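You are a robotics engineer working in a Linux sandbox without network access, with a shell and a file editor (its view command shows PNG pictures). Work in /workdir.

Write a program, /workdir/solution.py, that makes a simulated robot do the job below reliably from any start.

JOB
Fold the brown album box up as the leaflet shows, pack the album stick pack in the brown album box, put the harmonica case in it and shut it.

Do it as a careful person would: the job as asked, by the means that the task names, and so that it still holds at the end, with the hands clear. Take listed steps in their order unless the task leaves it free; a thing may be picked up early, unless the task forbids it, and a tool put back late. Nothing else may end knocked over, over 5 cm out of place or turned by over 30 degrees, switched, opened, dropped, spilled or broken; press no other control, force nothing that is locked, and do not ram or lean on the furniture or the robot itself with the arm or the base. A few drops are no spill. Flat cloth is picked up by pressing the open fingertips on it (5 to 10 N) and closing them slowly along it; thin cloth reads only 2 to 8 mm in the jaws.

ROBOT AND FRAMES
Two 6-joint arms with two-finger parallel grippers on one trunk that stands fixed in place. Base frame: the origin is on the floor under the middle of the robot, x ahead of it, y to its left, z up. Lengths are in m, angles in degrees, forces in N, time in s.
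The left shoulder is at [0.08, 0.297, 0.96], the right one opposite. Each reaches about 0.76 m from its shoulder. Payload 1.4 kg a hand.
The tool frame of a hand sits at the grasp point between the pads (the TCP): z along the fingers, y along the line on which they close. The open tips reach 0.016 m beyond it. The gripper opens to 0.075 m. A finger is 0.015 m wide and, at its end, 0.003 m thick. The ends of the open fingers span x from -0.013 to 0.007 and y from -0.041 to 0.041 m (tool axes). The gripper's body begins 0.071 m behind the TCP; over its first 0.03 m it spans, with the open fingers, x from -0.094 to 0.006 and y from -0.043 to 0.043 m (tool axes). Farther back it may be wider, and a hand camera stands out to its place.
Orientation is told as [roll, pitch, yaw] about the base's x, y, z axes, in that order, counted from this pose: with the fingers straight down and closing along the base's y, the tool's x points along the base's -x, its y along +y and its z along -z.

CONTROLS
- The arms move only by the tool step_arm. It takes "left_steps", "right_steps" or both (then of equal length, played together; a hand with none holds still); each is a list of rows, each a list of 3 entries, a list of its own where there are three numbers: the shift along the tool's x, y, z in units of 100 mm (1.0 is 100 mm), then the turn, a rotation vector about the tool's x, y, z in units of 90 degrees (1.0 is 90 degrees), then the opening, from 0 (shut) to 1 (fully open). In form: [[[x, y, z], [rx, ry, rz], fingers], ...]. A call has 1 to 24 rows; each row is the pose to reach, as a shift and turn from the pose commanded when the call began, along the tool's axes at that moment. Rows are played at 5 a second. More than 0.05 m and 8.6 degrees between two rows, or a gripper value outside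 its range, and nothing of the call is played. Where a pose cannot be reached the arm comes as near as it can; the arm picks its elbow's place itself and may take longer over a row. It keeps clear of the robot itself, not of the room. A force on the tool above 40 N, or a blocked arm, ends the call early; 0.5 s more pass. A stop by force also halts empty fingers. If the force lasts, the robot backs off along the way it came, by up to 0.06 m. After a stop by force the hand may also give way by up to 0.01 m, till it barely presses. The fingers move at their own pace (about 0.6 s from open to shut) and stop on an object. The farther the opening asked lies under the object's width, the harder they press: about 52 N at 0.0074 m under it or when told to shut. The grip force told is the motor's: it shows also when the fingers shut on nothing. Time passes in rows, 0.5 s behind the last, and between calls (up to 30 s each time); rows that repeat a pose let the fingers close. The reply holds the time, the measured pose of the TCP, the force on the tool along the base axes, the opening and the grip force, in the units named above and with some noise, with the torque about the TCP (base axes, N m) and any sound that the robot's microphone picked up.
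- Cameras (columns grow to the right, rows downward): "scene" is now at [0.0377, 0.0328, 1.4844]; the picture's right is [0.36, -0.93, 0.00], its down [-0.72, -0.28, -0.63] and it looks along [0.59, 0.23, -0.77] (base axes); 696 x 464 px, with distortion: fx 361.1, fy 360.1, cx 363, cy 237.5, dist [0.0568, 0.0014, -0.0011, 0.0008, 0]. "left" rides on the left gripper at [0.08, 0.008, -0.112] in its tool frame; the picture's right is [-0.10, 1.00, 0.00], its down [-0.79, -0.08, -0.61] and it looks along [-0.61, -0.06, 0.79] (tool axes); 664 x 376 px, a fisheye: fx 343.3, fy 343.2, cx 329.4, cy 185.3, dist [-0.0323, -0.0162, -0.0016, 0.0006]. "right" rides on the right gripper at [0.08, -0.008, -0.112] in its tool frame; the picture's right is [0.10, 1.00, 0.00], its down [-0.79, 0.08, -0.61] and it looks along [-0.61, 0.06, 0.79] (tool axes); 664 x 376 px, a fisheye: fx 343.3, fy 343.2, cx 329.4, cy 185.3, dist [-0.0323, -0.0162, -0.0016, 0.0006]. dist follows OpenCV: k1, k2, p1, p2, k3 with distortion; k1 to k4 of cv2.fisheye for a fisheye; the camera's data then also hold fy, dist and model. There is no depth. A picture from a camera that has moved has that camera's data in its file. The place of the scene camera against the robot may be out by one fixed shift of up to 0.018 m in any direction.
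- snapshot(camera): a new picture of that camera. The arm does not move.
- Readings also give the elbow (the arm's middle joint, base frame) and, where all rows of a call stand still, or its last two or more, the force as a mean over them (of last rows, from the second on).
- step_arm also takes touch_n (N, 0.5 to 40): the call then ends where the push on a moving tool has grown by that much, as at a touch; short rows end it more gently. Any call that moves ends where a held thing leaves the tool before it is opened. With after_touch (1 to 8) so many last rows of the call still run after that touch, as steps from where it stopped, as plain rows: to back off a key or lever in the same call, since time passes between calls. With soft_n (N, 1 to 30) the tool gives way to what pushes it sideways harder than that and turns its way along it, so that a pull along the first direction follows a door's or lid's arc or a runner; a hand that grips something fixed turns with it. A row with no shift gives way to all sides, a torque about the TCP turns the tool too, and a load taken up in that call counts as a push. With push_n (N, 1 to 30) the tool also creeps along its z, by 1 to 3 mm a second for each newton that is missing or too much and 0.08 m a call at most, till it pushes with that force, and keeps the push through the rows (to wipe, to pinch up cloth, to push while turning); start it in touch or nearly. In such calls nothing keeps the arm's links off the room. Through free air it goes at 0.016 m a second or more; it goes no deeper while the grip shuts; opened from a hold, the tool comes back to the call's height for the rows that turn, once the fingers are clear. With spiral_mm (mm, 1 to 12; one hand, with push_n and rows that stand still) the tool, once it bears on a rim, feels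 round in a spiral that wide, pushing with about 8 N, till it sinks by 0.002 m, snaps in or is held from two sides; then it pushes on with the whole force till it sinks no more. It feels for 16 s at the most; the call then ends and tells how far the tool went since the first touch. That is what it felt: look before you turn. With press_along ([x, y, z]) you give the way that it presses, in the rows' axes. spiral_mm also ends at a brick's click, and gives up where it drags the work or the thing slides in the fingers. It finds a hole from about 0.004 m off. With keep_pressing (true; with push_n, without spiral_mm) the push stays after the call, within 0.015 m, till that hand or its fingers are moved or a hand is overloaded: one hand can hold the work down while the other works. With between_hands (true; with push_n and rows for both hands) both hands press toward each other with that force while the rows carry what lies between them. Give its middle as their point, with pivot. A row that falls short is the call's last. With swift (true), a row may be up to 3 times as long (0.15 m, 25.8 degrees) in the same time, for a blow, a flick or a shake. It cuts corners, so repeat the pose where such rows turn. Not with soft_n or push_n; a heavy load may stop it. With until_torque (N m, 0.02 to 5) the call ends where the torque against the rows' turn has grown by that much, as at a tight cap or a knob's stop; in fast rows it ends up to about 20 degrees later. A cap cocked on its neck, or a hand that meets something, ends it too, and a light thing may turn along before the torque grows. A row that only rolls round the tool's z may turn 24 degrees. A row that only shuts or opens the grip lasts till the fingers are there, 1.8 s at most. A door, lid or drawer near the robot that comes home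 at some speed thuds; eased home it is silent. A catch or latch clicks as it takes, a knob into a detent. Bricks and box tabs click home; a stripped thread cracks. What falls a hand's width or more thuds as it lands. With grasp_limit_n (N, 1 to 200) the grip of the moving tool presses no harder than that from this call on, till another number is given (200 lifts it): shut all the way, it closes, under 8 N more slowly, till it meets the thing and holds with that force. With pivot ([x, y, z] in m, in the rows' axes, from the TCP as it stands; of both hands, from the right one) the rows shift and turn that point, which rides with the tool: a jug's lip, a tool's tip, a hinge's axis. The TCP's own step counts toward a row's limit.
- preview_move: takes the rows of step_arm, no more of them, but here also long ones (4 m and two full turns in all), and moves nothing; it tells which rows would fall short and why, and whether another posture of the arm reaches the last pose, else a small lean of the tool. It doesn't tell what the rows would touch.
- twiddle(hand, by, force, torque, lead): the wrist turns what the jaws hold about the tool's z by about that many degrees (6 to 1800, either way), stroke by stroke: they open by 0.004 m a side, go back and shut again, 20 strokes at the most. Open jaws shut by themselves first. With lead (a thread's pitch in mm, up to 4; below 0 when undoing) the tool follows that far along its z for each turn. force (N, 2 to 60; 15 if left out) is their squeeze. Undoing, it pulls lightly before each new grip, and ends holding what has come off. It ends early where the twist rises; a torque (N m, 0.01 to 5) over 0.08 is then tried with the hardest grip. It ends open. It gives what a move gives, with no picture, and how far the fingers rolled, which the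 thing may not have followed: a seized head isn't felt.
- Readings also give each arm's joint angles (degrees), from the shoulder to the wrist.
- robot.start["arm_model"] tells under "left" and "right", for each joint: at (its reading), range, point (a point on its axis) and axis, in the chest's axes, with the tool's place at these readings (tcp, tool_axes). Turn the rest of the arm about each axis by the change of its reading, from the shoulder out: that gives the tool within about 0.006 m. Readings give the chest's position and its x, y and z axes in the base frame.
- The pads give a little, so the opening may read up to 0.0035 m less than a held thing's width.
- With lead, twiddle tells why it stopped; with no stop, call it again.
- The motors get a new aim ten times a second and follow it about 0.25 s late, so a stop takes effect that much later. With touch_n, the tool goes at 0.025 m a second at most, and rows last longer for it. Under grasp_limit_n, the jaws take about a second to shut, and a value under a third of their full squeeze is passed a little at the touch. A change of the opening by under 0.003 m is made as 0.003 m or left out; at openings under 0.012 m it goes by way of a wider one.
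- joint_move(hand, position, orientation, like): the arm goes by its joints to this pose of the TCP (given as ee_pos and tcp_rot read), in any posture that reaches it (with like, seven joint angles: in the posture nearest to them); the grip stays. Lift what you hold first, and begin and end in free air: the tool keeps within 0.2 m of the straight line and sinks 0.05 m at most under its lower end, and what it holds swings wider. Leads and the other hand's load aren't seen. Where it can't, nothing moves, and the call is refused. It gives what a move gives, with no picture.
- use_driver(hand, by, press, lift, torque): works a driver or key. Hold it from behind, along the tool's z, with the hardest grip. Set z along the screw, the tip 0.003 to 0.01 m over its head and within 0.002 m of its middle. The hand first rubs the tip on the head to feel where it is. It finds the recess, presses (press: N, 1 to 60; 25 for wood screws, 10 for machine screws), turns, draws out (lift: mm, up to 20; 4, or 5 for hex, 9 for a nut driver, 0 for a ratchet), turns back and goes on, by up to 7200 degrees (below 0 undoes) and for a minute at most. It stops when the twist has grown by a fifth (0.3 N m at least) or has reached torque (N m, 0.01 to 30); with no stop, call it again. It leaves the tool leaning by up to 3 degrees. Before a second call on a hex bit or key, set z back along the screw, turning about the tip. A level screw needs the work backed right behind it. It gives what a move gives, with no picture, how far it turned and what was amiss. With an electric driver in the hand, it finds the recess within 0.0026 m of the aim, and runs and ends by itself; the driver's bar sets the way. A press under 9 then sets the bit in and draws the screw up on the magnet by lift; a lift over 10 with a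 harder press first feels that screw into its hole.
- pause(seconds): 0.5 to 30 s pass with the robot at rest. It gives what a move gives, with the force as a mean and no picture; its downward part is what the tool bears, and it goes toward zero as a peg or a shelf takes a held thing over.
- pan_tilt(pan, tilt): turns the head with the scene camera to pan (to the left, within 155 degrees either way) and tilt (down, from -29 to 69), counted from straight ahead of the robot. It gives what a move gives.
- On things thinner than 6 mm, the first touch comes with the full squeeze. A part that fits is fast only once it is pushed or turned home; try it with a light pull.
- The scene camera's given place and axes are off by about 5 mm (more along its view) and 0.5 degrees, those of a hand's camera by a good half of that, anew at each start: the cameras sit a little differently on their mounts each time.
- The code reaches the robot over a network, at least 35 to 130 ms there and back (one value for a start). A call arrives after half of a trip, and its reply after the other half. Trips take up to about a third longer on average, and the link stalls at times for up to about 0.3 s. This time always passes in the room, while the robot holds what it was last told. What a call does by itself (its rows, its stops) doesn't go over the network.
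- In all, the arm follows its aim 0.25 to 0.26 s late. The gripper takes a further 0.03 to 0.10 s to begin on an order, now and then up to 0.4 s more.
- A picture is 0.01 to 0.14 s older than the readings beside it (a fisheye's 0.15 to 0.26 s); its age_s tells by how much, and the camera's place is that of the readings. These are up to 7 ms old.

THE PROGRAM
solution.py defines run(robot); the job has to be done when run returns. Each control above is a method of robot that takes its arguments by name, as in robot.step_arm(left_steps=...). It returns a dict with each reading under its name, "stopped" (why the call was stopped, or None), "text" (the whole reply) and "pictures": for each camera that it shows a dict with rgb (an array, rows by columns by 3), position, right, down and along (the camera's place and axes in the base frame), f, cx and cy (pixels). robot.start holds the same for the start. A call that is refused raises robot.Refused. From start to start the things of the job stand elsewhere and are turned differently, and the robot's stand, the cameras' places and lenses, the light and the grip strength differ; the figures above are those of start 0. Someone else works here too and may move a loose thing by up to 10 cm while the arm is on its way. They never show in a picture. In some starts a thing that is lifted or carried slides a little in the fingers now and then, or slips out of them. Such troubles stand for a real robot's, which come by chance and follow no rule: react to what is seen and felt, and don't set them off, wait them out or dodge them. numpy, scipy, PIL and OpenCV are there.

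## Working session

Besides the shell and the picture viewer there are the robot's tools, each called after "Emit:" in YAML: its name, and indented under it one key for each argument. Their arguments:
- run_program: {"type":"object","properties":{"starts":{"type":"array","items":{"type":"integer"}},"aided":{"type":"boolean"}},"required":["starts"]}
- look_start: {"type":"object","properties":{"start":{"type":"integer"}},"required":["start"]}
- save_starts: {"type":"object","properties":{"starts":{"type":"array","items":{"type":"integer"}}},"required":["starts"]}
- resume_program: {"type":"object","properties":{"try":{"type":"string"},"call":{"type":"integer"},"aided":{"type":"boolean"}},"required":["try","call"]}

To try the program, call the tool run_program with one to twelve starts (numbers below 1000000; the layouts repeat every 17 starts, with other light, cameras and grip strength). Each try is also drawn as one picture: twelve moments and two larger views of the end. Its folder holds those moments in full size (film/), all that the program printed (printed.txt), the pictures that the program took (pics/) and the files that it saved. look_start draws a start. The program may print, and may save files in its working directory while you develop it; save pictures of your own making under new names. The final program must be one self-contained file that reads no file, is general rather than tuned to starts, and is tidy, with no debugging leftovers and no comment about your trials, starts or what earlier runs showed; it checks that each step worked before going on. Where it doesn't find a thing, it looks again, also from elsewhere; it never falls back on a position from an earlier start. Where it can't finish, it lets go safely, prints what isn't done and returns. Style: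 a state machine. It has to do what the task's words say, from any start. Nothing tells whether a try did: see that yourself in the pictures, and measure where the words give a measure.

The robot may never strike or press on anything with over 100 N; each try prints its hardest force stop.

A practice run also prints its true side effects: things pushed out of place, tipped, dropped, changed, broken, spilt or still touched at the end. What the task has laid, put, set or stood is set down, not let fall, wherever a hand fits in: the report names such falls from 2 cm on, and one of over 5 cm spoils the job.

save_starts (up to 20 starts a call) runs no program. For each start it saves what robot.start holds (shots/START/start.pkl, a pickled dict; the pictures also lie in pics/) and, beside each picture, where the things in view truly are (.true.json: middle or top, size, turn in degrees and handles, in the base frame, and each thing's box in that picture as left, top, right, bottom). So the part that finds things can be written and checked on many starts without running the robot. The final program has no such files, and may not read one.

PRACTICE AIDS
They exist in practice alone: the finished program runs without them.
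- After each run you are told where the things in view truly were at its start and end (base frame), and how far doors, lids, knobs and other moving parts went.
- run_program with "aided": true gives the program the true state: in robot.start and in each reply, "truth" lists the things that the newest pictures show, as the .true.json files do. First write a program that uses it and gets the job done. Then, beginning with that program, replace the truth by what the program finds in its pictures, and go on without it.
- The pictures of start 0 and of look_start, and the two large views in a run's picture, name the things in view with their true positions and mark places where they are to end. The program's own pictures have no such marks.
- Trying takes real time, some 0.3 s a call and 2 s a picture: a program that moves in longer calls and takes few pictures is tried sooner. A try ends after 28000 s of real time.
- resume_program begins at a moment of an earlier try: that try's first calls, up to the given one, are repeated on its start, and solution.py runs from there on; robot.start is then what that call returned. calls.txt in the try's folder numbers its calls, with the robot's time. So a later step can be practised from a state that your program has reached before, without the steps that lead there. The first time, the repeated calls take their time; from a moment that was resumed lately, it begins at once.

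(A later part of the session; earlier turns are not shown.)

```bash
cd /workdir/dev; grep -n "ck%\|ck{\|\.bin" dbg.py | head -5; sed -n '/^class Planner/,$p' src/60_plan.py; sed -n '/    def move(self/,/    def follow/p' src/40_arm.py; grep -E "ROOM|PLACE" /tmp/mock/12/log.txt | uniq | cut -c1-150 | head -14; grep -E "ROOM \[\('l', 'side ., 48|ROOM.*48, -1" ../runs/{093,095,100,103}_*/log.txt | cut -c9-140 | head -60
```

```text
125:    f = io.BytesIO(); Saver(f).dump((job, state, {k: D[k] for k in ('n', 'shown', 'box', 'T')}, D.get('off'))); open('ck%04d.bin' % D['n'], 'wb').write(pickle.dumps((job.rig.reply['time'], job.rig.reply['left_ee_pos'], zlib.compress(f.getvalue()))))
class Planner:
    """Chooses places for the box from which as many steps as possible can be done."""

    def __init__(self, site, box):
        self.site = site
        boxes = np.array(list(product(np.arange(280, 620, 20.0), np.arange(-120, 320, 20.0),
                                      box[2] + np.arange(-54, 55, 6))))
        self.boxes = boxes[self.fit(boxes, CARD.frames((0, 0, 0), dict.fromkeys(CREASES[:3] + ["side L", "side R"], 90)),
                                    []) > 0]

    def fit(self, boxes, frames, items):
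        """How far the card is, in mm, from the things on the table and from tipping off it."""
        chart, corners = Chart((0, 0), 0.45, 0.003), np.vstack(CARD.slabs(frames))
        card = chart.fill(CARD.slabs(frames)).astype(np.uint8)
        apart = np.subtract(*(cv2.distanceTransform(mask, cv2.DIST_L2, 5) for mask in (1 - card, card))) * chart.cell
        foot = [(x, y, 0) for x in (0, 0.06, 0.12, 0.19) for y in np.linspace(-0.21, 0.21, 15)]
        things = np.vstack([self.site.leaflet.world(foot)] + [item.corners()[::2] for item in items])
        shift = boxes[:, None] * (0.001, 0.001, 0)
        local = np.einsum("nki,nji->nkj", things - shift, turned(np.eye(3), boxes[:, 2]))
        clear = sample(apart, local[..., :2] / chart.cell + chart.count).min(1)
        nearest = (turned(corners, boxes[:, 2]) + shift)[..., 0].min(1) - 0.05
        return np.min([clear, self.site.footing(boxes), nearest], 0) * 1000

    def chart(self, role):
        if role.chart is None:
            role.chart = np.max(list(role.ratings(self.site, self.boxes).values()), 0)
        return role.chart

    def route(self, steps, box, angles, items):
        """A way to slide the box to the place that is best for these steps, and how well the first goes there."""
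        frames, scale = CARD.frames((0, 0, 0), angles), (1, 1, 3.3)
        fit, now = self.fit(self.boxes, frames, items), self.fit(np.array([box]), frames, items)[0]

        def line(a, b):
            return np.linspace(a, b, 2 + int(np.linalg.norm((b - a) * scale) / 20))

        def is_free(a, b, least):
            return self.fit(line(a, b), frames, items).min() >= least - 2

        free = fit > 6
        boxes, fit, value = np.vstack([self.boxes[free], box]), np.append(fit[free], now), 0
        apart = cdist(boxes * scale, boxes * scale).astype(np.float32)
        for step in steps[::-1]:
            rating = self.chart(step)[free]
            worth = np.interp(rating, (0, 8, 18), (-150, -8, 0)) + value
            value = np.maximum(worth, (worth - 15 - apart[:-1, :-1] / 15).max(1, initial=-1e6))
        links = np.where(apart < 36, apart + 0.01 + np.interp(fit, (6, 15), (40, 0)), 0)
        links[-1] = links[:, -1] = 0
        for i in np.argsort(apart[-1, :-1])[:30]:
            links[-1, i] = (apart[-1, i] + 0.01) * is_free(box, boxes[i], min(now, 6))
        lengths, before = dijkstra(csr_matrix(links), indices=len(boxes) - 1, return_predecessors=True)
        worth = worth + np.interp(fit[:-1], (6, 15, 24), (-12, -2, 0)) - lengths[:-1] / 15
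        if not np.isfinite(worth).any():
            return [box], -1
        chain = [np.argmax(worth)]
        while before[chain[-1]] >= 0:
            chain.append(before[chain[-1]])
        promised, way = rating[chain[0]], [box]
        while len(chain) > 1:
            k = next((k for k, i in enumerate(chain[:-1]) if is_free(way[-1], boxes[i], min(*fit[chain[k:]], 15))),
                     len(chain) - 2)
            way, chain = way + list(line(way[-1], boxes[chain[k]])[1:]), chain[:k + 1]
        return way, promised
    def move(self, ways, speed=0.08, spin=35, dwell=0, **options):
        """Moves one or both hands through their poses."""
        plans = {arm: arm.plan(way, speed, spin) for arm, way in ways.items()}
        return self.play({arm: rows + rows[-1:] * dwell for arm, rows in plans.items()}, **options)

    def follow(self, goals, limit=0.025, **options):
ROOM [('l', 'side R', 0, 1, 0)] '25') [341.2 126.4  41.2]
PLACE [341.2 126.4  41.2] -> [360.  160.   41.2] 3 20 cpu 3
ROOM [('l', 'side L', -25, -1, 0)] '20') [360.  160.   41.2]
ROOM [('r', 'front ear L', -1, 0)] '24') [360.  160.   41.2]
PLACE [360.  160.   41.2] -> [300.  180.   23.2] 6 8 cpu 0
ROOM [('l', 'front ear R', 1, 30)] '8') [300.  180.   23.2]
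PLACE [300.  180.   23.2] -> [380.   80.   17.2] 8 5 cpu 1
PLACE [300.  180.   23.2] -> [340.  120.   23.2] 5 19 cpu 0
ROOM [('l', 'back ear R', 1, 0)] '25') [300.  180.   23.2]
PLACE [300.  180.   23.2] -> [380.   80.   17.2] 8 5 cpu 0
ROOM [('l', 'side R', 48, -1, 20), ('r', 0, -1, 20)] '11') [300.  180.   23.2]
PLACE [302.1 171.2  23.2] -> [400.   60.   23.2] 9 16 cpu 0
ROOM [('r', 'back ear L', -1, 15)] '16') [400.   60.   23.2]
ROOM [('r', 'album stick pack', 0, 15)] '24') [400.   60.   23.2]
093_start45/log.txt:ROOM [('l', 'side R', 48, -1, 10), ('r', 35, -1, 20)] '15') [378.4 154.8  14.4]
093_start46/log.txt:ROOM [('l', 'side R', 48, -1, 0), ('r', 35, -1, 20)] '8') [342.5 136.4  15. ]
093_start47/log.txt:ROOM [('l', 'side R', 48, -1, 0), ('r', 35, -1, 25)] '18') [383.7 190.1  24.3]
093_start48/log.txt:ROOM [('l', 'side R', 48, -1, 10), ('r', 35, -1, 20)] '16') [378.8  77.8  24.5]
093_start49/log.txt:ROOM [('l', 'side R', 48, -1, 0), ('r', 35, -1, 25)] '16') [360.8  40.1  25.5]
093_start50/log.txt:ROOM [('l', 'side R', 48, -1, 0), ('r', 35, -1, 25)] '15') [419.6 181.3  35.2]
093_start51/log.txt:ROOM [('l', 'side R', 48, -1, 10), ('r', 35, -1, 20)] '15') [386.4 168.4  17.9]
093_start52/log.txt:ROOM [('l', 'side R', 48, -1, 0), ('r', 35, -1, 25)] '18') [397.6 176.   33.3]
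093_start53/log.txt:ROOM [('l', 'side R', 48, -1, 10), ('r', 35, -1, 20)] '19') [340.   61.5  23.6]
093_start54/log.txt:ROOM [('l', 'side R', 48, -1, 10), ('r', 35, -1, 20)] '19') [344.7  64.7  21.4]
093_start55/log.txt:ROOM [('l', 'side R', 48, -1, 10), ('r', 35, -1, 20)] '19') [341.3  43.3  21.8]
093_start56/log.txt:ROOM [('l', 'side R', 48, -1, 0), ('r', 35, -1, 25)] '18') [362.2  42.3  27.8]
095_start111/log.txt:ROOM [('l', 'side R', 48, -1, 0), ('r', 35, -1, 25)] '17') [386.1 168.4  22. ]
095_start57/log.txt:ROOM [('l', 'side R', 48, -1, 0), ('r', 35, -1, 25)] '16') [417.  178.7  35.1]
095_start58/log.txt:ROOM [('l', 'side R', 48, -1, 0), ('r', 35, -1, 25)] '13') [421.7 185.7  33.7]
095_start60/log.txt:ROOM [('l', 'side R', 48, -1, 0), ('r', 35, -1, 25)] '18') [393.1 182.8  29.1]
095_start67/log.txt:ROOM [('l', 'side R', 48, -1, 0), ('r', 35, -1, 25)] '6') [422.6 185.5  23.1]
095_start74/log.txt:ROOM [('l', 'side R', 48, -1, 0), ('r', 35, -1, 25)] '9') [417.6 199.7  23.2]
095_start75/log.txt:ROOM [('l', 'side R', 48, -1, 0), ('r', 35, -1, 25)] '13') [421.7 184.9  34.1]
095_start76/log.txt:ROOM [('l', 'side R', 48, -1, 20), ('r', 0, -1, 25)] '18') [317.5 199.5  25.7]
095_start77/log.txt:ROOM [('l', 'side R', 48, -1, 10), ('r', 35, -1, 20)] '16') [373.7 132.8  14.7]
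095_start78/log.txt:ROOM [('l', 'side R', 48, -1, 0), ('r', 35, -1, 25)] '18') [397.1 181.6  30.7]
095_start84/log.txt:ROOM [('l', 'side R', 48, -1, 5), ('r', 35, -1, 25)] '6') [437.7 140.   35.9]
095_start84/log.txt:ROOM [('l', 'side R', 48, -1, 0), ('r', 35, -1, 25)] '6') [434.9 150.1  35.9]
095_start94/log.txt:ROOM [('l', 'side R', 48, -1, 0), ('r', 35, -1, 25)] '17') [388.8 146.   23.9]
100_start101/log.txt:ROOM [('l', 'side R', 48, -1, 0), ('r', 35, -1, 25)] '8') [419.3 180.3  24.1]
100_start60/log.txt:ROOM [('l', 'side R', 48, -1, 0), ('r', 35, -1, 25)] '18') [388.8 175.7  24. ]
100_start77/log.txt:ROOM [('l', 'side R', 48, -1, 10), ('r', 35, -1, 20)] '13') [387.5 132.9  17. ]
100_start85/log.txt:ROOM [('l', 'side R', 48, -1, 0), ('r', 35, -1, 25)] '17') [382.8 164.8  19.3]
100_start86/log.txt:ROOM [('l', 'side R', 48, -1, 0), ('r', 35, -1, 25)] '18') [396.8 180.   33.6]
100_start87/log.txt:ROOM [('l', 'side R', 48, -1, 10), ('r', 35, -1, 20)] '19') [341.5  42.7  23.7]
100_start88/log.txt:ROOM [('l', 'side R', 48, -1, 0), ('r', 35, -1, 25)] '18') [360.8  38.3  27.1]
100_start89/log.txt:ROOM [('l', 'side R', 48, -1, 20), ('r', 0, -1, 20)] '11') [308.2 100.3  16.1]
100_start90/log.txt:ROOM [('l', 'side R', 48, -1, 10), ('r', 35, -1, 20)] '19') [342.7  62.3  21.4]
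100_start91/log.txt:ROOM [('l', 'side R', 48, -1, 0), ('r', 35, -1, 25)] '9') [417.6 198.1  23. ]
100_start92/log.txt:ROOM [('l', 'side R', 48, -1, 0), ('r', 35, -1, 25)] '8') [423.5 190.4  27.1]
100_start93/log.txt:ROOM [('l', 'side R', 48, -1, 20), ('r', 0, -1, 25)] '15') [322.2 164.7  18.5]
103_start104/log.txt:ROOM [('l', 'side R', 48, -1, 10), ('r', 35, -1, 20)] '19') [340.4  62.8  23.7]
103_start115/log.txt:ROOM [('l', 'side R', 48, -1, 0), ('r', 35, -1, 25)] '18') [384.8 209.8  29.2]
103_start116/log.txt:ROOM [('l', 'side R', 48, -1, 0), ('r', 35, -1, 25)] '18') [378.3  77.9  30. ]
103_start117/log.txt:ROOM [('l', 'side R', 48, -1, 0), ('r', 35, -1, 25)] '17') [359.1  37.3  25.6]
103_start118/log.txt:ROOM [('l', 'side R', 48, -1, 0), ('r', 35, -1, 25)] '6') [423.3 187.1  23.3]
103_start119/log.txt:ROOM [('l', 'side R', 48, -1, 0), ('r', 35, -1, 25)] '17') [380.2 166.   19.3]
103_start121/log.txt:ROOM [('l', 'side R', 48, -1, 10), ('r', 35, -1, 20)] '19') [341.9  61.9  23.7]
103_start122/log.txt:ROOM [('l', 'side R', 48, -1, 10), ('r', 35, -1, 20)] '19') [342.   61.8  21.6]
103_start123/log.txt:ROOM [('l', 'side R', 48, -1, 10), ('r', 35, -1, 20)] '19') [341.4  62.8  22.1]
103_start125/log.txt:ROOM [('l', 'side R', 48, -1, 0), ('r', 35, -1, 25)] '15') [417.5 158.1  35.1]
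103_start126/log.txt:ROOM [('l', 'side R', 48, -1, 0), ('r', 35, -1, 25)] '9') [421.2 186.   26.8]
103_start128/log.txt:ROOM [('l', 'side R', 48, -1, 0), ('r', 35, -1, 25)] '17') [388.1 165.5  23.5]
```

```bash
cd /workdir/runs; for d in 100_start89 100_start93 095_start76; do echo "=== $d"; sed -n '/^== front 0/,/^== seam 0/p' $d/log.txt | grep -vE "travel|LOOK|raise_wall|bend_over" | cut -c1-230 | head -24; done; grep -l "'side R', 48, -1, 20" */log.txt | tr '\n' ' '; cd ../dev; sed -n '/    def play(self/,/    def move/p' src/40_arm.py
```

```text
=== 100_start89
== front 0 call 176 t=412 beL=-4 beR=90 feL=85 feR=83 sL=86 sR=85
ROOM [('l', 'side R', 48, -1, 20), ('r', 0, -1, 20)] '11') [308.2 100.3  16.1]
183 take L (98,48,29) w32
184 take L (98,47,30) w2 g51 sR=90 box(308,99,16)
196 roll_down R B(-33,61) A(8,37) th-30 w47 feL=96 feR=96 top=62
197 roll_down R B(-37,50) A(7,34) th-20 w47 inner=11 sL=88 top=80
198 roll_down R B(-45,42) A(1,32) th-13 w47 top=90
199 roll_down R B(-40,37) A(0,31) th-8 w40 feL=93 inner=20 top=92
200 roll_down R B(-30,27) A(1,26) th-2 w31 feR=92 inner=40 sL=90 top=94
201 roll_down R B(-29,12) A(0,12) th0 w30 g2 inner=55
202 roll_down R B(-26,8) A(-0,8) th1 w26 g6 feL=91 inner=62
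203 clamp R B(-20,8) A(-0,8) th-1 w20 g11 feR=90 inner=81 top=83
204 clamp R B(-7,9) A(2,8) th-0 w8 g51 inner=106 top=74
205 leave L (96,56,28) w28
206 leave L (98,54,85) w28
208 front L (76,-80,62) w0 g39
209 lock L (74,-81,55) w0 g39
210 lock R B(-6,6) A(3,6) th-0 w10 g3 inner=93 top=88 box(304,106,16) !heard: click, click
211 lock L (76,-79,111) w0 g39
212 lock R B(-14,7) A(13,7) th0 w28
213 lock R B(-16,74) A(12,74) th0 w28
== seam 0 call 215 t=488 beL=-4 beR=90 front=89 feL=90 feR=90 inner=93 sL=89 sR=89 top=86
=== 100_start93
== front 0 call 185 t=398 beR=90 feL=83 feR=81 sL=83 sR=81
ROOM [('l', 'side R', 48, -1, 20), ('r', 0, -1, 25)] '15') [322.2 164.7  18.5]
192 take L (98,48,29) w32
193 take L (97,48,29) w2 g59 sR=89 box(321,167,18)
205 roll_down R B(-33,64) A(8,40) th-30 w47 top=53
206 roll_down R B(-37,55) A(8,38) th-20 w47 sL=86 top=70
207 roll_down R B(-39,49) A(7,39) th-13 w47 inner=22
208 roll_down R B(-40,38) A(-0,32) th-8 w40 feL=94 feR=94 inner=25 sL=89 top=86
209 roll_down R B(-33,27) A(-0,25) th-3 w33 inner=44 top=89
210 roll_down R B(-30,3) A(1,3) th0 w30 front=88 feL=90 feR=90 inner=66
211 roll_down R B(-27,0) A(-2,1) th1 w26 g8 inner=71
212 clamp R B(-18,1) A(-0,1) th0 w18 g10 inner=95 top=75 STOP left-tool
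213 clamp L (97,55,28) w2 g59 R B(-19,1) A(-2,1) th-0 w18 g10
214 clamp R B(-8,1) A(1,1) th-0 w8 g59 inner=109 top=71
215 leave L (93,56,24) w28
216 leave L (96,55,80) w28
218 front L (74,-77,55) w0 g42
219 lock L (72,-79,53) w0 g42
220 lock R B(-6,1) A(5,1) th0 w10 inner=96 top=84 !heard: click, click
221 lock L (75,-80,109) w0 g42
222 lock R B(-17,2) A(12,2) th0 w28
223 lock R B(-16,71) A(12,71) th-0 w28
== seam 0 call 225 t=471 beR=90 front=89 feL=90 feR=90 inner=96 lid=3 sL=89 sR=89 top=83
=== 095_start76
== front 0 call 195 t=442 beR=91 feL=84 feR=82 sL=84 sR=80
ROOM [('l', 'side R', 48, -1, 20), ('r', 0, -1, 25)] '18') [317.5 199.5  25.7]
202 take L (100,47,29) w32
203 take L (98,49,30) w2 g59 sR=89
215 roll_down R B(-32,61) A(8,38) th-30 w46 feL=99 top=60
216 roll_down R B(-38,54) A(5,38) th-21 w46 sL=86 top=71
217 roll_down R B(-46,43) A(-0,33) th-13 w47 feR=96 inner=18 sL=89 top=82
218 roll_down R B(-40,37) A(-1,31) th-8 w40 feL=95 inner=33
219 roll_down R B(-33,21) A(0,20) th-3 w33 g2 feL=91 feR=91 inner=49 top=91
220 roll_down R B(-28,1) A(1,2) th1 w29 front=89 feR=90 inner=64
221 roll_down R B(-27,2) A(0,3) th1 w27 g3 inner=67 STOP left-tool
222 roll_down L (99,55,29) w2 g59 R B(-28,1) A(-1,2) th1 w27 g2
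223 clamp R B(-19,2) A(0,2) th-0 w20 g5 inner=88 top=79 STOP left-tool
224 clamp L (99,55,29) w2 g59 R B(-21,2) A(-2,2) th-1 w20 g5
225 clamp R B(-8,2) A(0,1) th-0 w8 g47 inner=110 top=70
226 leave L (97,57,24) w28
227 leave L (97,56,81) w28
229 front L (75,-78,59) w0 g44
230 lock L (75,-79,53) w0 g44
231 lock R B(-8,1) A(2,1) th0 w10 inner=95 top=85 !heard: click, click
232 lock L (74,-77,109) w0 g44
233 lock R B(-13,1) A(7,1) th0 w20 !right hand OOR: row 1 (row 1: the arm would meet the other arm; short by 0.023 m and 3.0 degrees)
234 lock R B(-16,1) A(12,1) th1 w28 box(319,208,26) !right hand OOR: row 1 (row 1: the arm would meet the other arm; short by 0.029 m and 1.0 degrees)
== seam 0 call 236 t=519 beR=91 front=89 feL=90 feR=90 inner=95 lid=2 sL=89 sR=89 top=84
055_start0/log.txt 057_start0/log.txt 058_start0/log.txt 059_start0/log.txt 060_start0/log.txt 061_start0/log.txt 076_start21/log.txt 076_start22/log.txt 095_start76/log.txt 100_start89/log.txt 100_start93/log.txt     def play(self, plans, **options):
        """Sends planned commands; tells whether all of them were played."""
        length, movers, whole = max(len(rows) for rows in plans.values()), list(plans), True
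        plans = {arm: (rows + rows[-1:] * length)[:length] for arm, rows in plans.items()}
        for _ in range(length // 24 + 12):
            lead = max(row_count(arm.command, rows[0]) for arm, rows in plans.items())
            plans = {arm: between(arm.command, rows[0], lead) + rows[1:] for arm, rows in plans.items()}
            reply, length = self.send(plans, **options), max(len(rows) for rows in plans.values())
            stop = reply["stopped"] or ""
            cut_short = stop or "out of reach" in reply["text"]
            for arm in self.arms.values() if stop else ():      # a stop leaves the resting arm slack too
                plans.setdefault(arm, [(*arm.command, arm.opening)] * length)
            for arm, rows in plans.items():
                arm.command, arm.opening = (arm.read() if cut_short else rows[:24][-1][:2]), rows[:24][-1][2]
            if cut_short and "held thing" not in stop:
                for arm in movers if whole else plans:
                    arm.goal, arm.load, arm.doubt = None, np.zeros(6), 1.0
                plans, whole = {arm: rows[:2] for arm, rows in plans.items() if whole and arm not in movers}, False
            else:
                done = int(re.search(r"row (\d+)", stop).group(1)) - 1 if stop else 24
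                plans = {arm: rows[done:] for arm, rows in plans.items() if rows[done:]}
            if not plans:
                return whole
        return False

    def move(self, ways, speed=0.08, spin=35, dwell=0, **options):
```

```bash
cd /workdir/dev; sed -n 118,140p dbg.py | cut -c1-260; cat > /tmp/q.py <<'E'
import sys,pickle,zlib,io,glob
sys.path.insert(0,'/workdir/dev')
from lib import *
import lib
R=Relay(Role(["left"], Pitcher, *Pitcher.WAYS), Role(["left"], Presser, *Presser.WAYS), Role(["right"], Roller, *Roller.WAYS))
d=R.duets[0]
for a,b,box in (((20),(0,-1,20),(300,190,23)),(20,(0,-1,20),(298,215,24)),(20,(0,-1,25),(298,215,24)),(20,(0,-1,20),(308,100,16)),(20,(0,-1,25),(317,199,25)),(20,(0,-1,25),(322,164,18)),(10,(35,-1,20),(341,62,23)),(10,(35,-1,20),(386,168,18)),(0,(35,-1,25),(388,175,24)),(0,(35,-1,20),(342,136,15)),(0,(35,-1,25),(421,186,27))):
    A=(('left',('side R',48,-1,a)),);B=(('right',b),)
    g=[d.gaps([[f(p) for p in d.poses[A]]],[[f(p) for p in d.poses[B]]])[0,0] for f in (d.hand,d.wrist)]
    print(a,b,box,np.round(g),d.elbow_room(A,B,np.array([box],float)).round())
E
python3 /tmp/q.py; python3 -c "
import json
for n in ('237_right','240_left','287_right','290_left'):
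    j=json.load(open('/workdir/runs/104_start131/pics/%s.json'%n)); print(n,j['position'],j['along'],j['right'])"; grep -h "would meet the other" ../runs/{09[3-9],10}*/log.txt | awk '{print $2}' | sort | uniq -c; grep -n "def limb_points" -A14 src/*.py
```

```text
    def persistent_id(self, o):
        if isinstance(o, type) and globals().get(o.__name__) is o: return o.__name__
        if o is D['rig'].robot: return 'ROBOT'
        if o is D['rig'].reply: return 'REPLY'
        if isinstance(o, np.ndarray) and o.size > 2000 and len(o) != len(D['rig'].belief.x): return 'NONE'
def checkpoint(job, state):
    if getattr(job, 'overview', None) is not None: return
    f = io.BytesIO(); Saver(f).dump((job, state, {k: D[k] for k in ('n', 'shown', 'box', 'T')}, D.get('off'))); open('ck%04d.bin' % D['n'], 'wb').write(pickle.dumps((job.rig.reply['time'], job.rig.reply['left_ee_pos'], zlib.compress(f.getvalue()))))
def wrap_state(name):
    method = getattr(Job, name)
    def wrapped(self, attempt):
        if name == OPT['stop']: P('STOPPED before', name); raise SystemExit
        if self.planner: checkpoint(self, name)
        P('== %s %d call %d t=%.0f %s' % (name, attempt, D['n'], self.rig.reply['time'], ' '.join('%s=%.0f' % (short(k), v) for k, v in sorted(tangles(D['T']).items()) if abs(v) > 1.5) if not attempt else ''))
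        try: return method(self, attempt)
        except Trouble as t: P('TROUBLE', t); raise
        except Setback: P('SETBACK', [f.name for f in traceback.extract_tb(sys.exc_info()[2])]); raise
    setattr(Job, name, wrapped)
for _n in Job.STATES: wrap_state(_n)
def run(robot):
    key = sorted(CKS, key=lambda k: abs(k[0] - robot.start['time']) + 300 * abs(k[1] - robot.start['left_ee_pos'][0])) if robot.start['time'] > 1 else []
    if key: P('resumed', key[0], robot.start['time'], robot.start['left_ee_pos'][0])
    try:
20 (0, -1, 20) (300, 190, 23) [17. 20.] [71.]
20 (0, -1, 20) (298, 215, 24) [17. 20.] [71.]
20 (0, -1, 25) (298, 215, 24) [23. 32.] [82.]
20 (0, -1, 20) (308, 100, 16) [17. 20.] [71.]
20 (0, -1, 25) (317, 199, 25) [23. 32.] [82.]
20 (0, -1, 25) (322, 164, 18) [23. 32.] [82.]
10 (35, -1, 20) (341, 62, 23) [26. 25.] [75.]
10 (35, -1, 20) (386, 168, 18) [26. 25.] [75.]
0 (35, -1, 25) (388, 175, 24) [28. 24.] [73.]
0 (35, -1, 20) (342, 136, 15) [18.  9.] [58.]
0 (35, -1, 25) (421, 186, 27) [28. 24.] [73.]
237_right [0.2235, 0.0531, 0.9576] [0.7505, 0.3536, -0.5583] [-0.4377, 0.8989, -0.0189]
240_left [0.3378, 0.3801, 0.9206] [0.2283, -0.798, -0.5579] [0.9613, 0.2753, -0.0002]
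287_right [0.2311, 0.0369, 0.9594] [0.7446, 0.3657, -0.5584] [-0.4476, 0.8941, -0.0111]
290_left [0.3434, 0.3635, 0.9194] [0.233, -0.7949, -0.5602] [0.9601, 0.2798, 0.0023]
      2 lock
src/10_geom.py:167:def limb_points(hand, p, R):
src/10_geom.py-168-    """Points along the arm, from its upper part to the wrist, at many tool poses."""
src/10_geom.py-169-    q = inverse(hand, p, R)[0][..., None]
src/10_geom.py-170-    ahead, dip = EX * cos(q[..., 0, :]) + EY * sin(q[..., 0, :]), q[..., 1:4, :].sum(-2) - 90
src/10_geom.py-171-    elbow = ROOT[hand] + ahead * (0.02 + UPPER * sin(q[..., 1, :])) + EZ * UPPER * cos(q[..., 1, :])
src/10_geom.py-172-    wrist = p - 0.1663 * R[..., 2] - 0.044 * R[..., 0]
src/10_geom.py-173-    knuckle = wrist - 0.074 * (ahead * cos(dip) - EZ * sin(dip))
src/10_geom.py-174-    return np.stack([(ROOT[hand] + elbow) / 2, elbow, (elbow + knuckle) / 2, knuckle, wrist], -2)
src/10_geom.py-175-
src/10_geom.py-176-
src/10_geom.py-177-def gravity_torque(hand, q):
src/10_geom.py-178-    p, R, points, axes = forward(hand, q)
src/10_geom.py-179-    middles = np.array([(points[1] + points[2]) / 2, (points[2] + points[3]) / 2, points[4],
src/10_geom.py-180-                        points[5] + axes[5] * 0.04, p + R @ (-0.04, 0, -0.1)])
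src/10_geom.py-181-    masses = np.triu(np.tile([1.2, 1.0, 0.45, 0.4, 0.7], (6, 1)), -1)
```

```bash
cd /workdir/runs; for f in {093,095,100,102,103}_*/log.txt; do a=$(grep -c "SETBACK.*'front'" $f); b=$(grep -c "SETBACK.*'lid'" $f); h=$(grep " hold_down " $f | sed -n '3,4p' | grep -o "B([^)]*)" | tr '\n' ' '); s=$(sed -n '/^== lid 0/,/^== \(tuck\|check\)/p' $f | grep -E "pry|lift|stand_up|sweep|settle" | grep -o "box([^)]*)" | sed -n '1p;$p' | tr '\n' ' '); u=$(grep " stand_up " $f | sed -n '4p' | grep -oE "B\([^)]*\)"); p=$(grep " pry " $f | sed -n '3,4p' | grep -oE "B\([^)]*\)" | tr '\n' ' '); echo "${f%/log.txt} f$a l$b $h $u $p $s" | sed 's/_start/_/'; done | grep "B("; python3 - <<'E'
import json
for n in ('630_right','632_left','682_right','714_right','745_right','776_right'):
    j=json.load(open('/workdir/runs/104_start137/pics/%s.json'%n)); print(n,j['position'],j['along'])
E
```

```text
093_45 f0 l0 B(-2,50) B(-7,50)   B(222,-1) B(203,-1)  
093_46 f0 l0 B(-3,52) B(-8,53)   B(223,-0) B(195,1)  
093_47 f0 l0 B(-5,51) B(-9,50)   B(223,-1) B(199,-0)  
093_48 f0 l0 B(-2,52) B(-8,51)   B(224,-0) B(199,-1)  
093_49 f0 l0 B(-4,52) B(-10,51)   B(225,-1) B(199,-1)  
093_50 f0 l0 B(-1,52) B(-5,51)   B(225,1) B(198,1)  
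093_51 f0 l0 B(-2,52) B(-8,51)   B(223,-1) B(200,-1)  
093_52 f0 l0 B(-2,52) B(-6,53)   B(223,-0) B(197,1)  
093_53 f0 l0 B(-2,52) B(-5,53)   B(225,-0) B(197,1)  
093_54 f0 l0 B(-2,51) B(-5,51)   B(223,0) B(195,0)  
093_55 f0 l0 B(-4,53) B(-10,53)   B(223,-1) B(193,0)  
093_56 f0 l0 B(-3,52) B(-7,52)   B(224,0) B(200,0)  
095_111 f0 l0 B(-2,52) B(-10,50)   B(222,-1) B(205,-1)  
095_57 f0 l0 B(-5,52) B(-9,52)   B(221,0) B(191,2)  
095_58 f0 l0 B(-3,53) B(-10,52)   B(223,-0) B(200,1)  
095_60 f0 l0 B(-4,53) B(-10,52)   B(223,-1) B(206,-1)  
095_67 f0 l0 B(-1,52) B(-4,51)   B(223,0) B(198,1)  
095_74 f0 l0 B(-2,52) B(-4,52)   B(224,1) B(196,1)  
095_75 f0 l0 B(-4,52) B(-9,52)   B(224,0) B(199,0)  
095_76 f0 l0 B(-5,53) B(-9,53)   B(224,-0) B(197,1)  
095_77 f0 l0 B(-4,52) B(-10,50)   B(224,-2) B(201,-2)  
095_78 f0 l0 B(-1,52) B(-6,52)   B(223,0) B(200,0)  
095_84 f0 l0 B(-2,53) B(-6,52)   B(226,-2) B(195,-0)  box(460,-53,25) box(460,-53,25) 
095_94 f0 l0 B(-6,51) B(-11,50)   B(225,-0) B(197,0)  
100_101 f0 l0 B(-2,52) B(-5,51)  B(2,64) B(225,-0) B(199,0)  
100_60 f0 l4 B(-4,52) B(-11,51)  B(1,63) B(223,-1) B(204,-1)  
100_77 f0 l0 B(-3,52) B(-9,51)  B(2,63) B(224,-2) B(202,-1)  
100_85 f0 l0 B(-2,51) B(-7,50)  B(2,65) B(223,-1) B(200,0)  
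100_86 f0 l0 B(-1,51) B(-6,52)  B(3,66) B(224,0) B(201,1)  
100_88 f0 l0 B(-5,52) B(-9,52)  B(2,64) B(224,-0) B(199,0)  
100_90 f0 l0 B(-2,53) B(-6,52)  B(2,63) B(223,1) B(200,2)  
100_91 f0 l4 B(-2,52) B(-7,53)  B(2,64) B(223,1) B(194,2)  
100_92 f0 l0 B(-2,51) B(-7,51)  B(1,64) B(223,0) B(198,3)  
100_93 f0 l0 B(-2,53) B(-6,53)  B(-1,64) B(224,-0) B(197,2)  
102_104 f0 l1 B(-3,52) B(-7,52)  B(-4,71) B(225,2) B(197,4)  box(456,-49,25,t4) box(464,-72,26) 
102_105 f0 l0 B(-3,52) B(-9,52)  B(3,64) B(225,1) B(198,1)  
103_104 f0 l0 B(-5,52) B(-11,52)  B(2,64) B(225,-0) B(196,2)  
103_115 f0 l0 B(-2,52) B(-7,52)  B(2,63) B(223,-1) B(206,-0)  
103_116 f0 l1 B(-2,52) B(-6,51)  B(2,63) B(225,-0) B(202,-1)  box(502,-18,26) box(502,-18,26) 
103_117 f0 l0 B(-6,52) B(-10,52)  B(3,64) B(224,1) B(201,1)  
103_118 f0 l0 B(-2,52) B(-5,52)  B(1,63) B(224,-1) B(199,-1)  
103_119 f0 l0 B(-3,51) B(-8,51)  B(3,63) B(224,-1) B(206,-1)  
103_121 f0 l0 B(-3,53) B(-9,52)  B(-1,66) B(223,-0) B(197,2)  
103_122 f0 l0 B(-3,53) B(-6,52)  B(2,63) B(224,0) B(199,1)  
103_123 f0 l0 B(-4,54) B(-8,53)  B(0,65) B(225,-2) B(198,-0)  box(471,-80,29) box(471,-80,29) 
103_125 f0 l0 B(-1,53) B(-4,53)  B(1,65) B(224,1) B(201,4)  
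103_126 f0 l0 B(-3,52) B(-7,53)  B(2,63) B(223,-0) B(196,2)  box(481,28,30) box(481,28,30) 
103_128 f0 l0 B(-2,52) B(-9,51)  B(1,64) B(224,-1) B(205,-1)  
630_right [0.4338, -0.1939, 0.8867] [0.6002, 0.7353, -0.3148]
632_left [0.2867, 0.3163, 1.0068] [0.421, -0.0842, -0.9031]
682_right [0.3982, -0.1536, 0.8983] [0.6091, 0.6928, -0.3858]
714_right [0.3993, -0.1527, 0.8973] [0.6108, 0.6952, -0.3788]
745_right [0.4016, -0.1532, 0.8993] [0.6106, 0.6963, -0.3772]
776_right [0.4029, -0.1545, 0.8979] [0.606, 0.6995, -0.3789]
```

```bash
cd /workdir/dev; python3 mont.py 104_start137 3 2.2 670_scene:240,190,470,340 712_scene:270,190,500,340 743_scene:270,190,500,340 714_right:200,150,430,376 745_right:200,150,430,376 776_right:200,150,430,376
```

```text
(no output)
```

View /tmp/m.png

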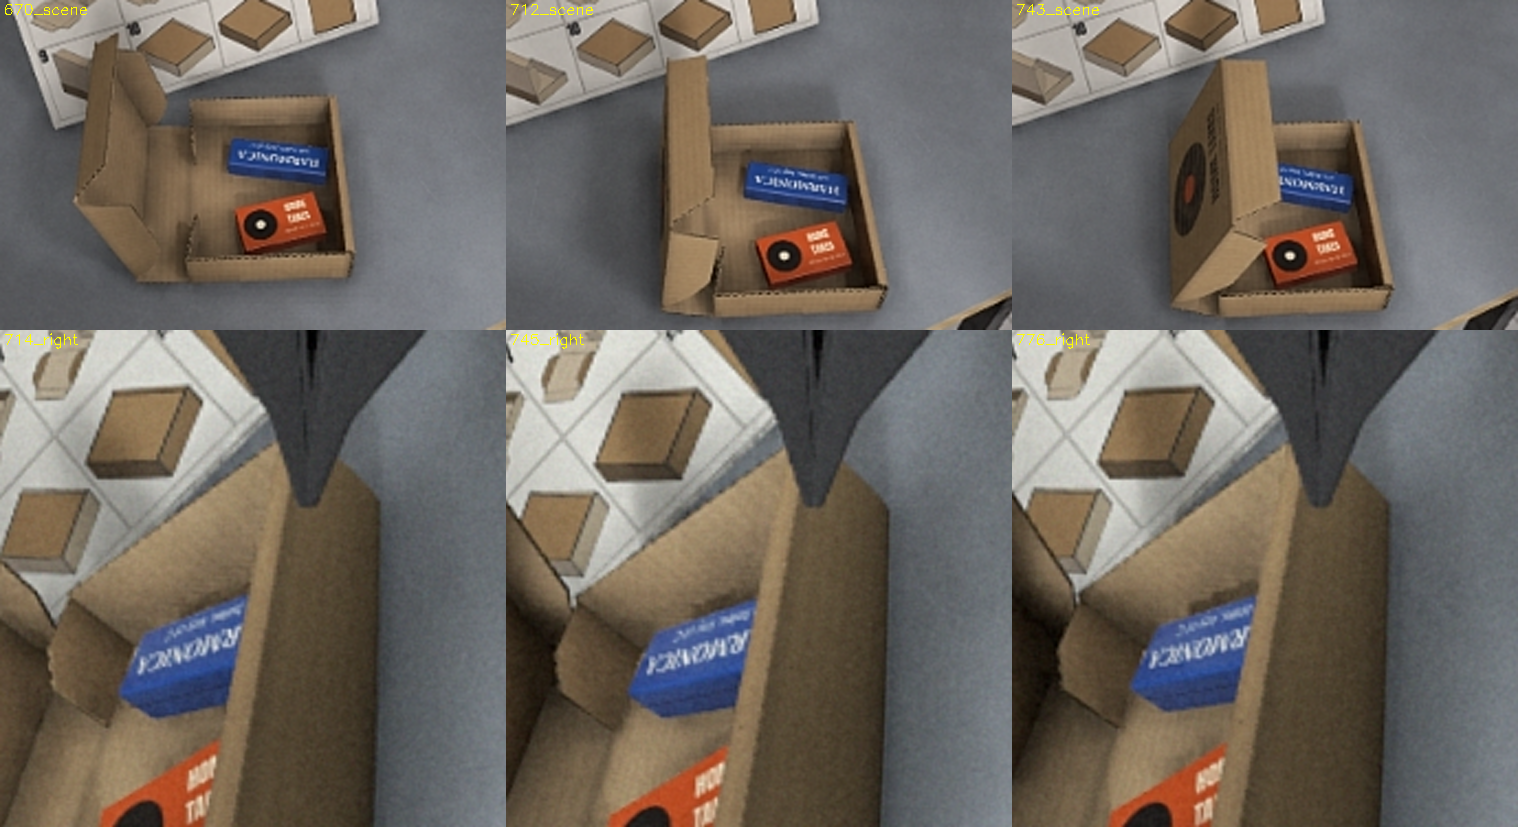

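```bash
cd /workdir/dev; cp -r src src_bak_1830; grep -n "\.ratings(" src/*.py dbg.py | cut -c1-150; python3 - <<'E'
from ed import *
edit('55_strokes.py',
 ('''        """Sets the shut fingertips on the front wall's top, and only then presses."""
        arm.glide(self.hold(40))
        arm.rig.follow({arm: self.hold(12)}, 0.008)
        arm.glide(self.hold(-2), speed=0.02, dwell=1)
        arm.glide(self.hold(press=14))
        arm.lead = np.zeros(3)
''','''        """Sets the shut fingertips on the front wall's top, and only then presses; tells whether they stayed on it."""
        arm.glide(self.hold(40))
        arm.rig.follow({arm: self.hold(12)}, 0.008)
        arm.glide(self.hold(-2), speed=0.02, dwell=1)
        touch = self.measure(arm)
        arm.glide(self.hold(press=14))
        arm.lead = np.zeros(3)
        slide, rise = self.measure(arm) - touch
        if rise > -11:
            return True
        self.offset += 3 if slide < -14 else -3         # the slanting fingers go far in where they fall inside the wall
        arm.glide(arm.here(), self.hold(0), self.hold(40), speed=0.04)
        return False
'''),
 ('''        super().__init__(frames, "front", 0, flip, lean)

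    @property
    def outline(self):
        return [self.aside(), self.hold(40)''','''        super().__init__(frames, "front", 0, flip, lean)
        self.offset = -2.5      # how far out from the front crease the wall's top is aimed at

    @property
    def outline(self):
        return [self.aside(), self.hold(40)'''),
 ("return self.pose((-2.5, 50 + up), 0, -40, 0,","return self.pose((self.offset, 50 + up), 0, -40, 0,"))
E
sed -n '/    def plan(self/,/    def glide/p' src/40_arm.py; sed -n '/    def here(self/,/    def plan/p' src/40_arm.py; grep -n "STIFF\|400" src/40_arm.py src/10_geom.py | head
```

```text
src/60_plan.py:88:        return max(((rating.min(), cast) for cast, rating in self.ratings(site, boxes).items()), key=lambda r: r[0])
src/60_plan.py:119:        first, second = (role.ratings(site, boxes) for role in self.roles)
src/60_plan.py:142:        first, then = (duet.ratings(site, boxes) for duet in self.duets)
src/60_plan.py:151:        rated = self.duets[1].ratings(site, [box])
src/60_plan.py:180:            role.chart = np.max(list(role.ratings(self.site, self.boxes).values()), 0)
    def plan(self, way, speed, spin):
        """Commands, five a second, along straight lines from the last goal through the poses of `way`."""
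        last = self.goal or self.here(way[0].point)
        before, rows = self.motor_angles(last)[0], []
        for goal in way:
            goal = goal.but(at=goal.at + self.lead)
            count = max(np.linalg.norm(goal.at - last.at) / speed, np.linalg.norm(rotvec(last.R.T @ goal.R)) / spin,
                        np.linalg.norm(goal.push - last.push) / 14, 0.01)
            count = int(np.ceil(count * 5))
            for k in range(1, count + 1):
                pose = last.towards(goal, k / count)
                q, self.load = self.motor_angles(pose)
                self.drift = np.clip(self.drift + (q - before) / 0.1, -1, 1)
                give = self.drift * (self.friction(q, self.load) + Belief.PLAY) - self.load / STIFFNESS
                row = self.row(q + give, pose.aim)
                rows += between(rows[-1], row, row_count(rows[-1], row)) if rows else [row]
                before = q
            last = goal
        self.goal = last
        return rows

    def glide(self, *way, **options):
    def here(self, point=TIP):
        p, R = self.tool()
        return Pose(p + R @ point, R, self.width, point, aim=self.opening)

    def felt(self, point=TIP):
        """The push that the tool gives at this point, from how far the joints trail their commands."""
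        q = self.q
        p, R, points, axes = forward(self.hand, q)
        friction = self.friction(q, self.load)
        lever = np.cross(axes, p + R @ point - points) / (STIFFNESS * friction)[:, None]
        return np.linalg.lstsq(lever, self.strain() / friction - self.drift, rcond=None)[0]

    def motor_angles(self, pose):
        """The readings at which the tool truly has this pose, and the load on the joints there."""
        belief = self.rig.belief
        q = belief.link_angles(self.hand, pose.tcp, pose.R)[0]
        p, R, points, axes = forward(self.hand, q)
        load = -(np.cross(axes, p + R @ pose.point - points) @ pose.push + axes @ pose.twist)
        load *= 15 / max(np.linalg.norm(load / STIFFNESS @ axes), 15)       # a hand turned farther counts as blocked
        return q - belief.link_error(self.hand, q, 0, load), load

    def row(self, q, opening):
        return (*forward(self.hand, np.clip(q, JOINT_LOW, JOINT_HIGH))[:2], opening)

    def plan(self, way, speed, spin):
src/40_arm.py:67:        return self.stiction + 0.07 * abs(gravity_torque(self.hand, q) + load) / STIFFNESS
src/40_arm.py:74:        lag = np.clip((self.strain() + self.load / STIFFNESS) / self.friction(q, self.load), -1, 1)
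src/40_arm.py:89:        lever = np.cross(axes, p + R @ point - points) / (STIFFNESS * friction)[:, None]
src/40_arm.py:98:        load *= 15 / max(np.linalg.norm(load / STIFFNESS @ axes), 15)       # a hand turned farther counts as blocked
src/40_arm.py:117:                give = self.drift * (self.friction(q, self.load) + Belief.PLAY) - self.load / STIFFNESS
src/10_geom.py:123:STIFFNESS = np.array([80, 80, 80, 10, 10, 10.0]) * RAD      # N m a degree
```

```bash
cd /workdir/dev; python3 - <<'E'
from ed import *
edit('55_strokes.py',
 ('''        slide, rise = self.measure(arm) - touch
        if rise > -11:
            return True
        self.offset += 3 if slide < -14 else -3         # the slanting fingers go far in where they fall inside the wall
''','''        out, up = self.measure(arm)
        if up > min(touch[1] - 10, 42):
            return True
        self.offset += 3 if out < touch[0] - 8 else -3      # the slanting fingers go far in where they fall inside
'''))
edit('60_plan.py',
 ('''    """A hand's part in a step, with all the ways in which it can be played."""

''','''    """A hand's part in a step, with all the ways in which it can be played."""

    failures = ()       # the casts with which the step has gone wrong

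'''),
 ('''    def best(self, site, boxes):
        """The rating and the cast that do best with the box at all of these places."""
        return max(((rating.min(), cast) for cast, rating in self.ratings(site, boxes).items()), key=lambda r: r[0])
''','''    def note_failure(self, cast):
        self.failures, self.chart = (*self.failures, tuple((arm.hand, way) for arm, way in cast)), None

    def prospects(self, site, boxes):
        """The ratings; once the step has gone wrong twice, the casts with which it did are the last resort."""
        spurned = self.failures if len(self.failures) > 1 else ()
        return {cast: np.minimum(rating, 2) if cast in spurned else rating
                for cast, rating in self.ratings(site, boxes).items()}

    def best(self, site, boxes):
        """The rating and the cast that do best with the box at all of these places."""
        return max(((rating.min(), cast) for cast, rating in self.prospects(site, boxes).items()), key=lambda r: r[0])
'''),
 ("role.chart = np.max(list(role.ratings(self.site, self.boxes).values()), 0)","role.chart = np.max(list(role.prospects(self.site, self.boxes).values()), 0)"))
edit('70_job.py',
 ('''        (holder, grip), (arm, way) = self.make_room(self.ahead("front"))
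''','''        (holder, grip), (arm, way) = cast = self.make_room(self.ahead("front"))
'''),
 ('''self.angle("top") + self.angle("inner")):
            raise Setback
''','''self.angle("top") + self.angle("inner")):
            self.steps["front"].note_failure(cast)
            raise Setback
'''),
 ('''        tucker.hold_down(arm)
        taken''','''        if not any(tucker.hold_down(arm) for _ in range(3)):
            raise Setback
        taken'''),
 ('''        if not lid.settle(closer):
            lid.leave(closer)
''','''        if not lid.settle(closer):
            self.steps["lid"].note_failure(self.cast)
            lid.leave(closer)
'''))
E
grep -nE "Tucker|Roller|Closer|hold_down" mock.py | cut -c1-220; sed -n '/^def run/,$p' dbg.py | head -20 | cut -c1-200; sed -n '/^class Closer/,/def tip/p' src/55_strokes.py >/dev/null; tail -22 mock.py | cut -c1-240
```

```text
48:    leave=G['Roller'].lock
50:    G['Roller'].lock=l
52:        setattr(G['Roller'],name,(lambda f: lambda *a: f(*a) or True)(getattr(G['Roller'],name)))
def run(robot):
    key = sorted(CKS, key=lambda k: abs(k[0] - robot.start['time']) + 300 * abs(k[1] - robot.start['left_ee_pos'][0])) if robot.start['time'] > 1 else []
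    if key: P('resumed', key[0], robot.start['time'], robot.start['left_ee_pos'][0])
    try:
        if not key: job = Job(robot); D['rig'] = job.rig; D['T'].update(things(robot.start.get('truth'))); job.work()
        else:
            class Loader(pickle.Unpickler):
                def persistent_load(self, k): return robot if k == 'ROBOT' else robot.start if k == 'REPLY' else None if k == 'NONE' else globals()[k]
            old, state, d, off = Loader(io.BytesIO(zlib.decompress(base64.b64decode(CKS[key[0]])))).load(); D.update(d, rig=old.rig)
            if off is not None: D['off'] = off
            job = Job.__new__(Job); _init = Bench.__init__; Bench.__init__ = lambda *a: None; job.__init__(robot); Bench.__init__ = _init
            vars(job).update({k: v for k, v in vars(old).items() if k != 'steps'}); job.planner = Planner(job.site, job.belief.box); vars(job).setdefault('locked', list(LOCKED) if job.angle('front') >
        P('END t=%.0f' % job.rig.reply['time'], ' '.join('%s=%.0f' % (short(k), v) for k, v in sorted(tangles(D['T']).items())))
    except SystemExit: P('EXIT')
    except Exception: P(traceback.format_exc()[-900:]); print('exception')
    def sight(s,item,arm,pose): s.travel(arm,pose); return True
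    G['Job'].sight=sight; G['Packer'].holds=lambda *a: True
    def guess(b,v,guesses,*a):
        b.x=b.bent(b.x,{k:g[1] for k,g in guesses[0].items()}); return True
    G['best_guess']=guess; G['Bench'].spot_items=lambda *a,**k: True
    touched=G['Bench'].touched
    def t(s,**u):
        touched(s,**u)
        if 'front' in u: s.front_done=1
        for k,v in u.items():
            if k[:4] in ('wing','side') and v[1]==75: s.belief.reset(s.belief.slot(k),90 if k[0]=='w' else 86,1)
    G['Bench'].touched=t
    leave=G['Roller'].lock
    def l(s,arm,*a): leave(s,arm,*a); arm.rig.clicks=2
    G['Roller'].lock=l
    for name in ('bend_over','roll_down','clamp'):
        setattr(G['Roller'],name,(lambda f: lambda *a: f(*a) or True)(getattr(G['Roller'],name)))
    if os.environ.get('FAST'): G['Rig'].play=lambda s,plans,**o: fast(s,plans,G,r)
if __name__=='__main__':
    for n in sys.argv[1:]:
        d=f'/tmp/mock/{n}'; os.makedirs(d,exist_ok=True); os.chdir(d); os.system('rm -f *; cp /workdir/solution.py .'); t0=time.time()
        G=runpy.run_path('solution.py'); G=G['run'].__globals__; r=Robot(int(n),G); patch(G,r); G['run'](r); print('mock',n,'time',round(r.t),'calls',r.calls,'oor',r.bad,'cpu',round(time.time()-t0))
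```

```bash
cd /workdir/runs; ls 104_start142/pics | grep png | sed 's/.png//; s/_left/l/; s/_right/r/; s/_scene/S/' | tr '\n' ' '; echo; sed -n '/^== lid 0/,/^== lid 2/p' 100_start91/log.txt | grep -E "^==|SETBACK|stand_up|settle|sweep" | cut -c1-90 | head -36
```

```text
000l 000r 000S 006S 009r 011r 014r 016r 020l 023l 025l 028l 030S 032l 046l 060l 078l 091l 104l 116l 117S 121l 129l 131l 143l 146l 158l 161l 174l 175S 178l 186l 197l 201l 213l 225l 236l 240l 252l 254l 266l 277l 280l 291l 293l 305l 317l 328l 329S 331l 338l 341l 353l 365l 376l 377S 379l 386l 389l 401l 412l 413S 416l 423l 426l 438l 439S 442l 449l 451l 462l 466l 477l 478S 481l 488l 491l 503l 504S 507l 514l 516l 528l 529S 531l 538l 541l 552l 563l 573l 575l 576S 579l 586l 589l 591l 601l 604l 613l 615l 625l 627l 636l 638l 648l 649S 651l 658l 661r 664l 701r 705l 707l 720l 722l 723S 725l 732l 735r 737r 749r 751r 753r 756l 767l 770l 777l 780l 791l 801l 804l 815l 826l 828l 839l 843l 850l 853l 864l 867l 878l 881l 888l 891l 901l 904r 906l 940r 949r 961r 974S 
== lid 0 call 482 t=974 back=2 beL=92 beR=90 flap=52 front=90 feL=90 feR=90 inner=96 sL=90
502 stand_up L B(37,54) A(37,54) th-50 w0 g40 back=60
503 stand_up L B(23,59) A(23,59) th-49 w0 g40 back=72 lid=4
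504 stand_up L B(12,63) A(12,63) th-46 w0 g40 back=82
505 stand_up L B(2,64) A(2,64) th-45 w0 g40 back=90
506 stand_up L B(-12,119) A(-12,119) th-44 w0 g40 lid=11
507 stand_up L B(-32,118) A(-32,118) th-45 w0 g40 lid=25
508 stand_up L B(-43,109) A(-43,109) th-46 w0 g40 lid=36
509 stand_up L B(-45,93) A(-45,93) th-47 w0 g40 lid=45
510 sweep L B(-43,93) A(-43,93) th-35 w0 g40
511 sweep L B(-44,92) A(-44,92) th-36 w0 g40
512 sweep L B(-40,92) A(21,48) th-36 w75
513 settle L B(-41,84) A(6,35) th-46 w68 lid=50
514 settle L B(-45,78) A(2,29) th-46 w68 lid=57
515 settle L B(-46,77) A(1,27) th-47 w68
516 settle L B(-47,73) A(2,25) th-45 w68 lid=64
== tuck 0 call 517 t=1033 back=90 beL=92 beR=91 flap=51 front=89 feL=90 feR=90 inner=96 li
== check 0 call 538 t=1069 back=50 beL=91 beR=90 flap=53 front=90 feL=90 feR=90 inner=96 l
== lid 1 call 542 t=1082 
555 sweep L B(-44,92) A(-44,92) th-33 w0 g40
556 sweep L B(-42,92) A(-42,92) th-33 w0 g40
557 sweep L B(-43,98) A(18,55) th-35 w75 back=79 lid=59
558 settle L B(-45,97) A(2,48) th-46 w68 back=84 lid=51
559 settle L B(-47,97) A(-2,47) th-48 w68 back=90 lid=46
560 settle L B(-47,98) A(-2,47) th-49 w68
561 settle L B(-48,97) A(-3,47) th-48 w68 beR=94
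SETBACK ['wrapped', 'lid']
== check 1 call 569 t=1132 
== lid 2 call 573 t=1144 
```

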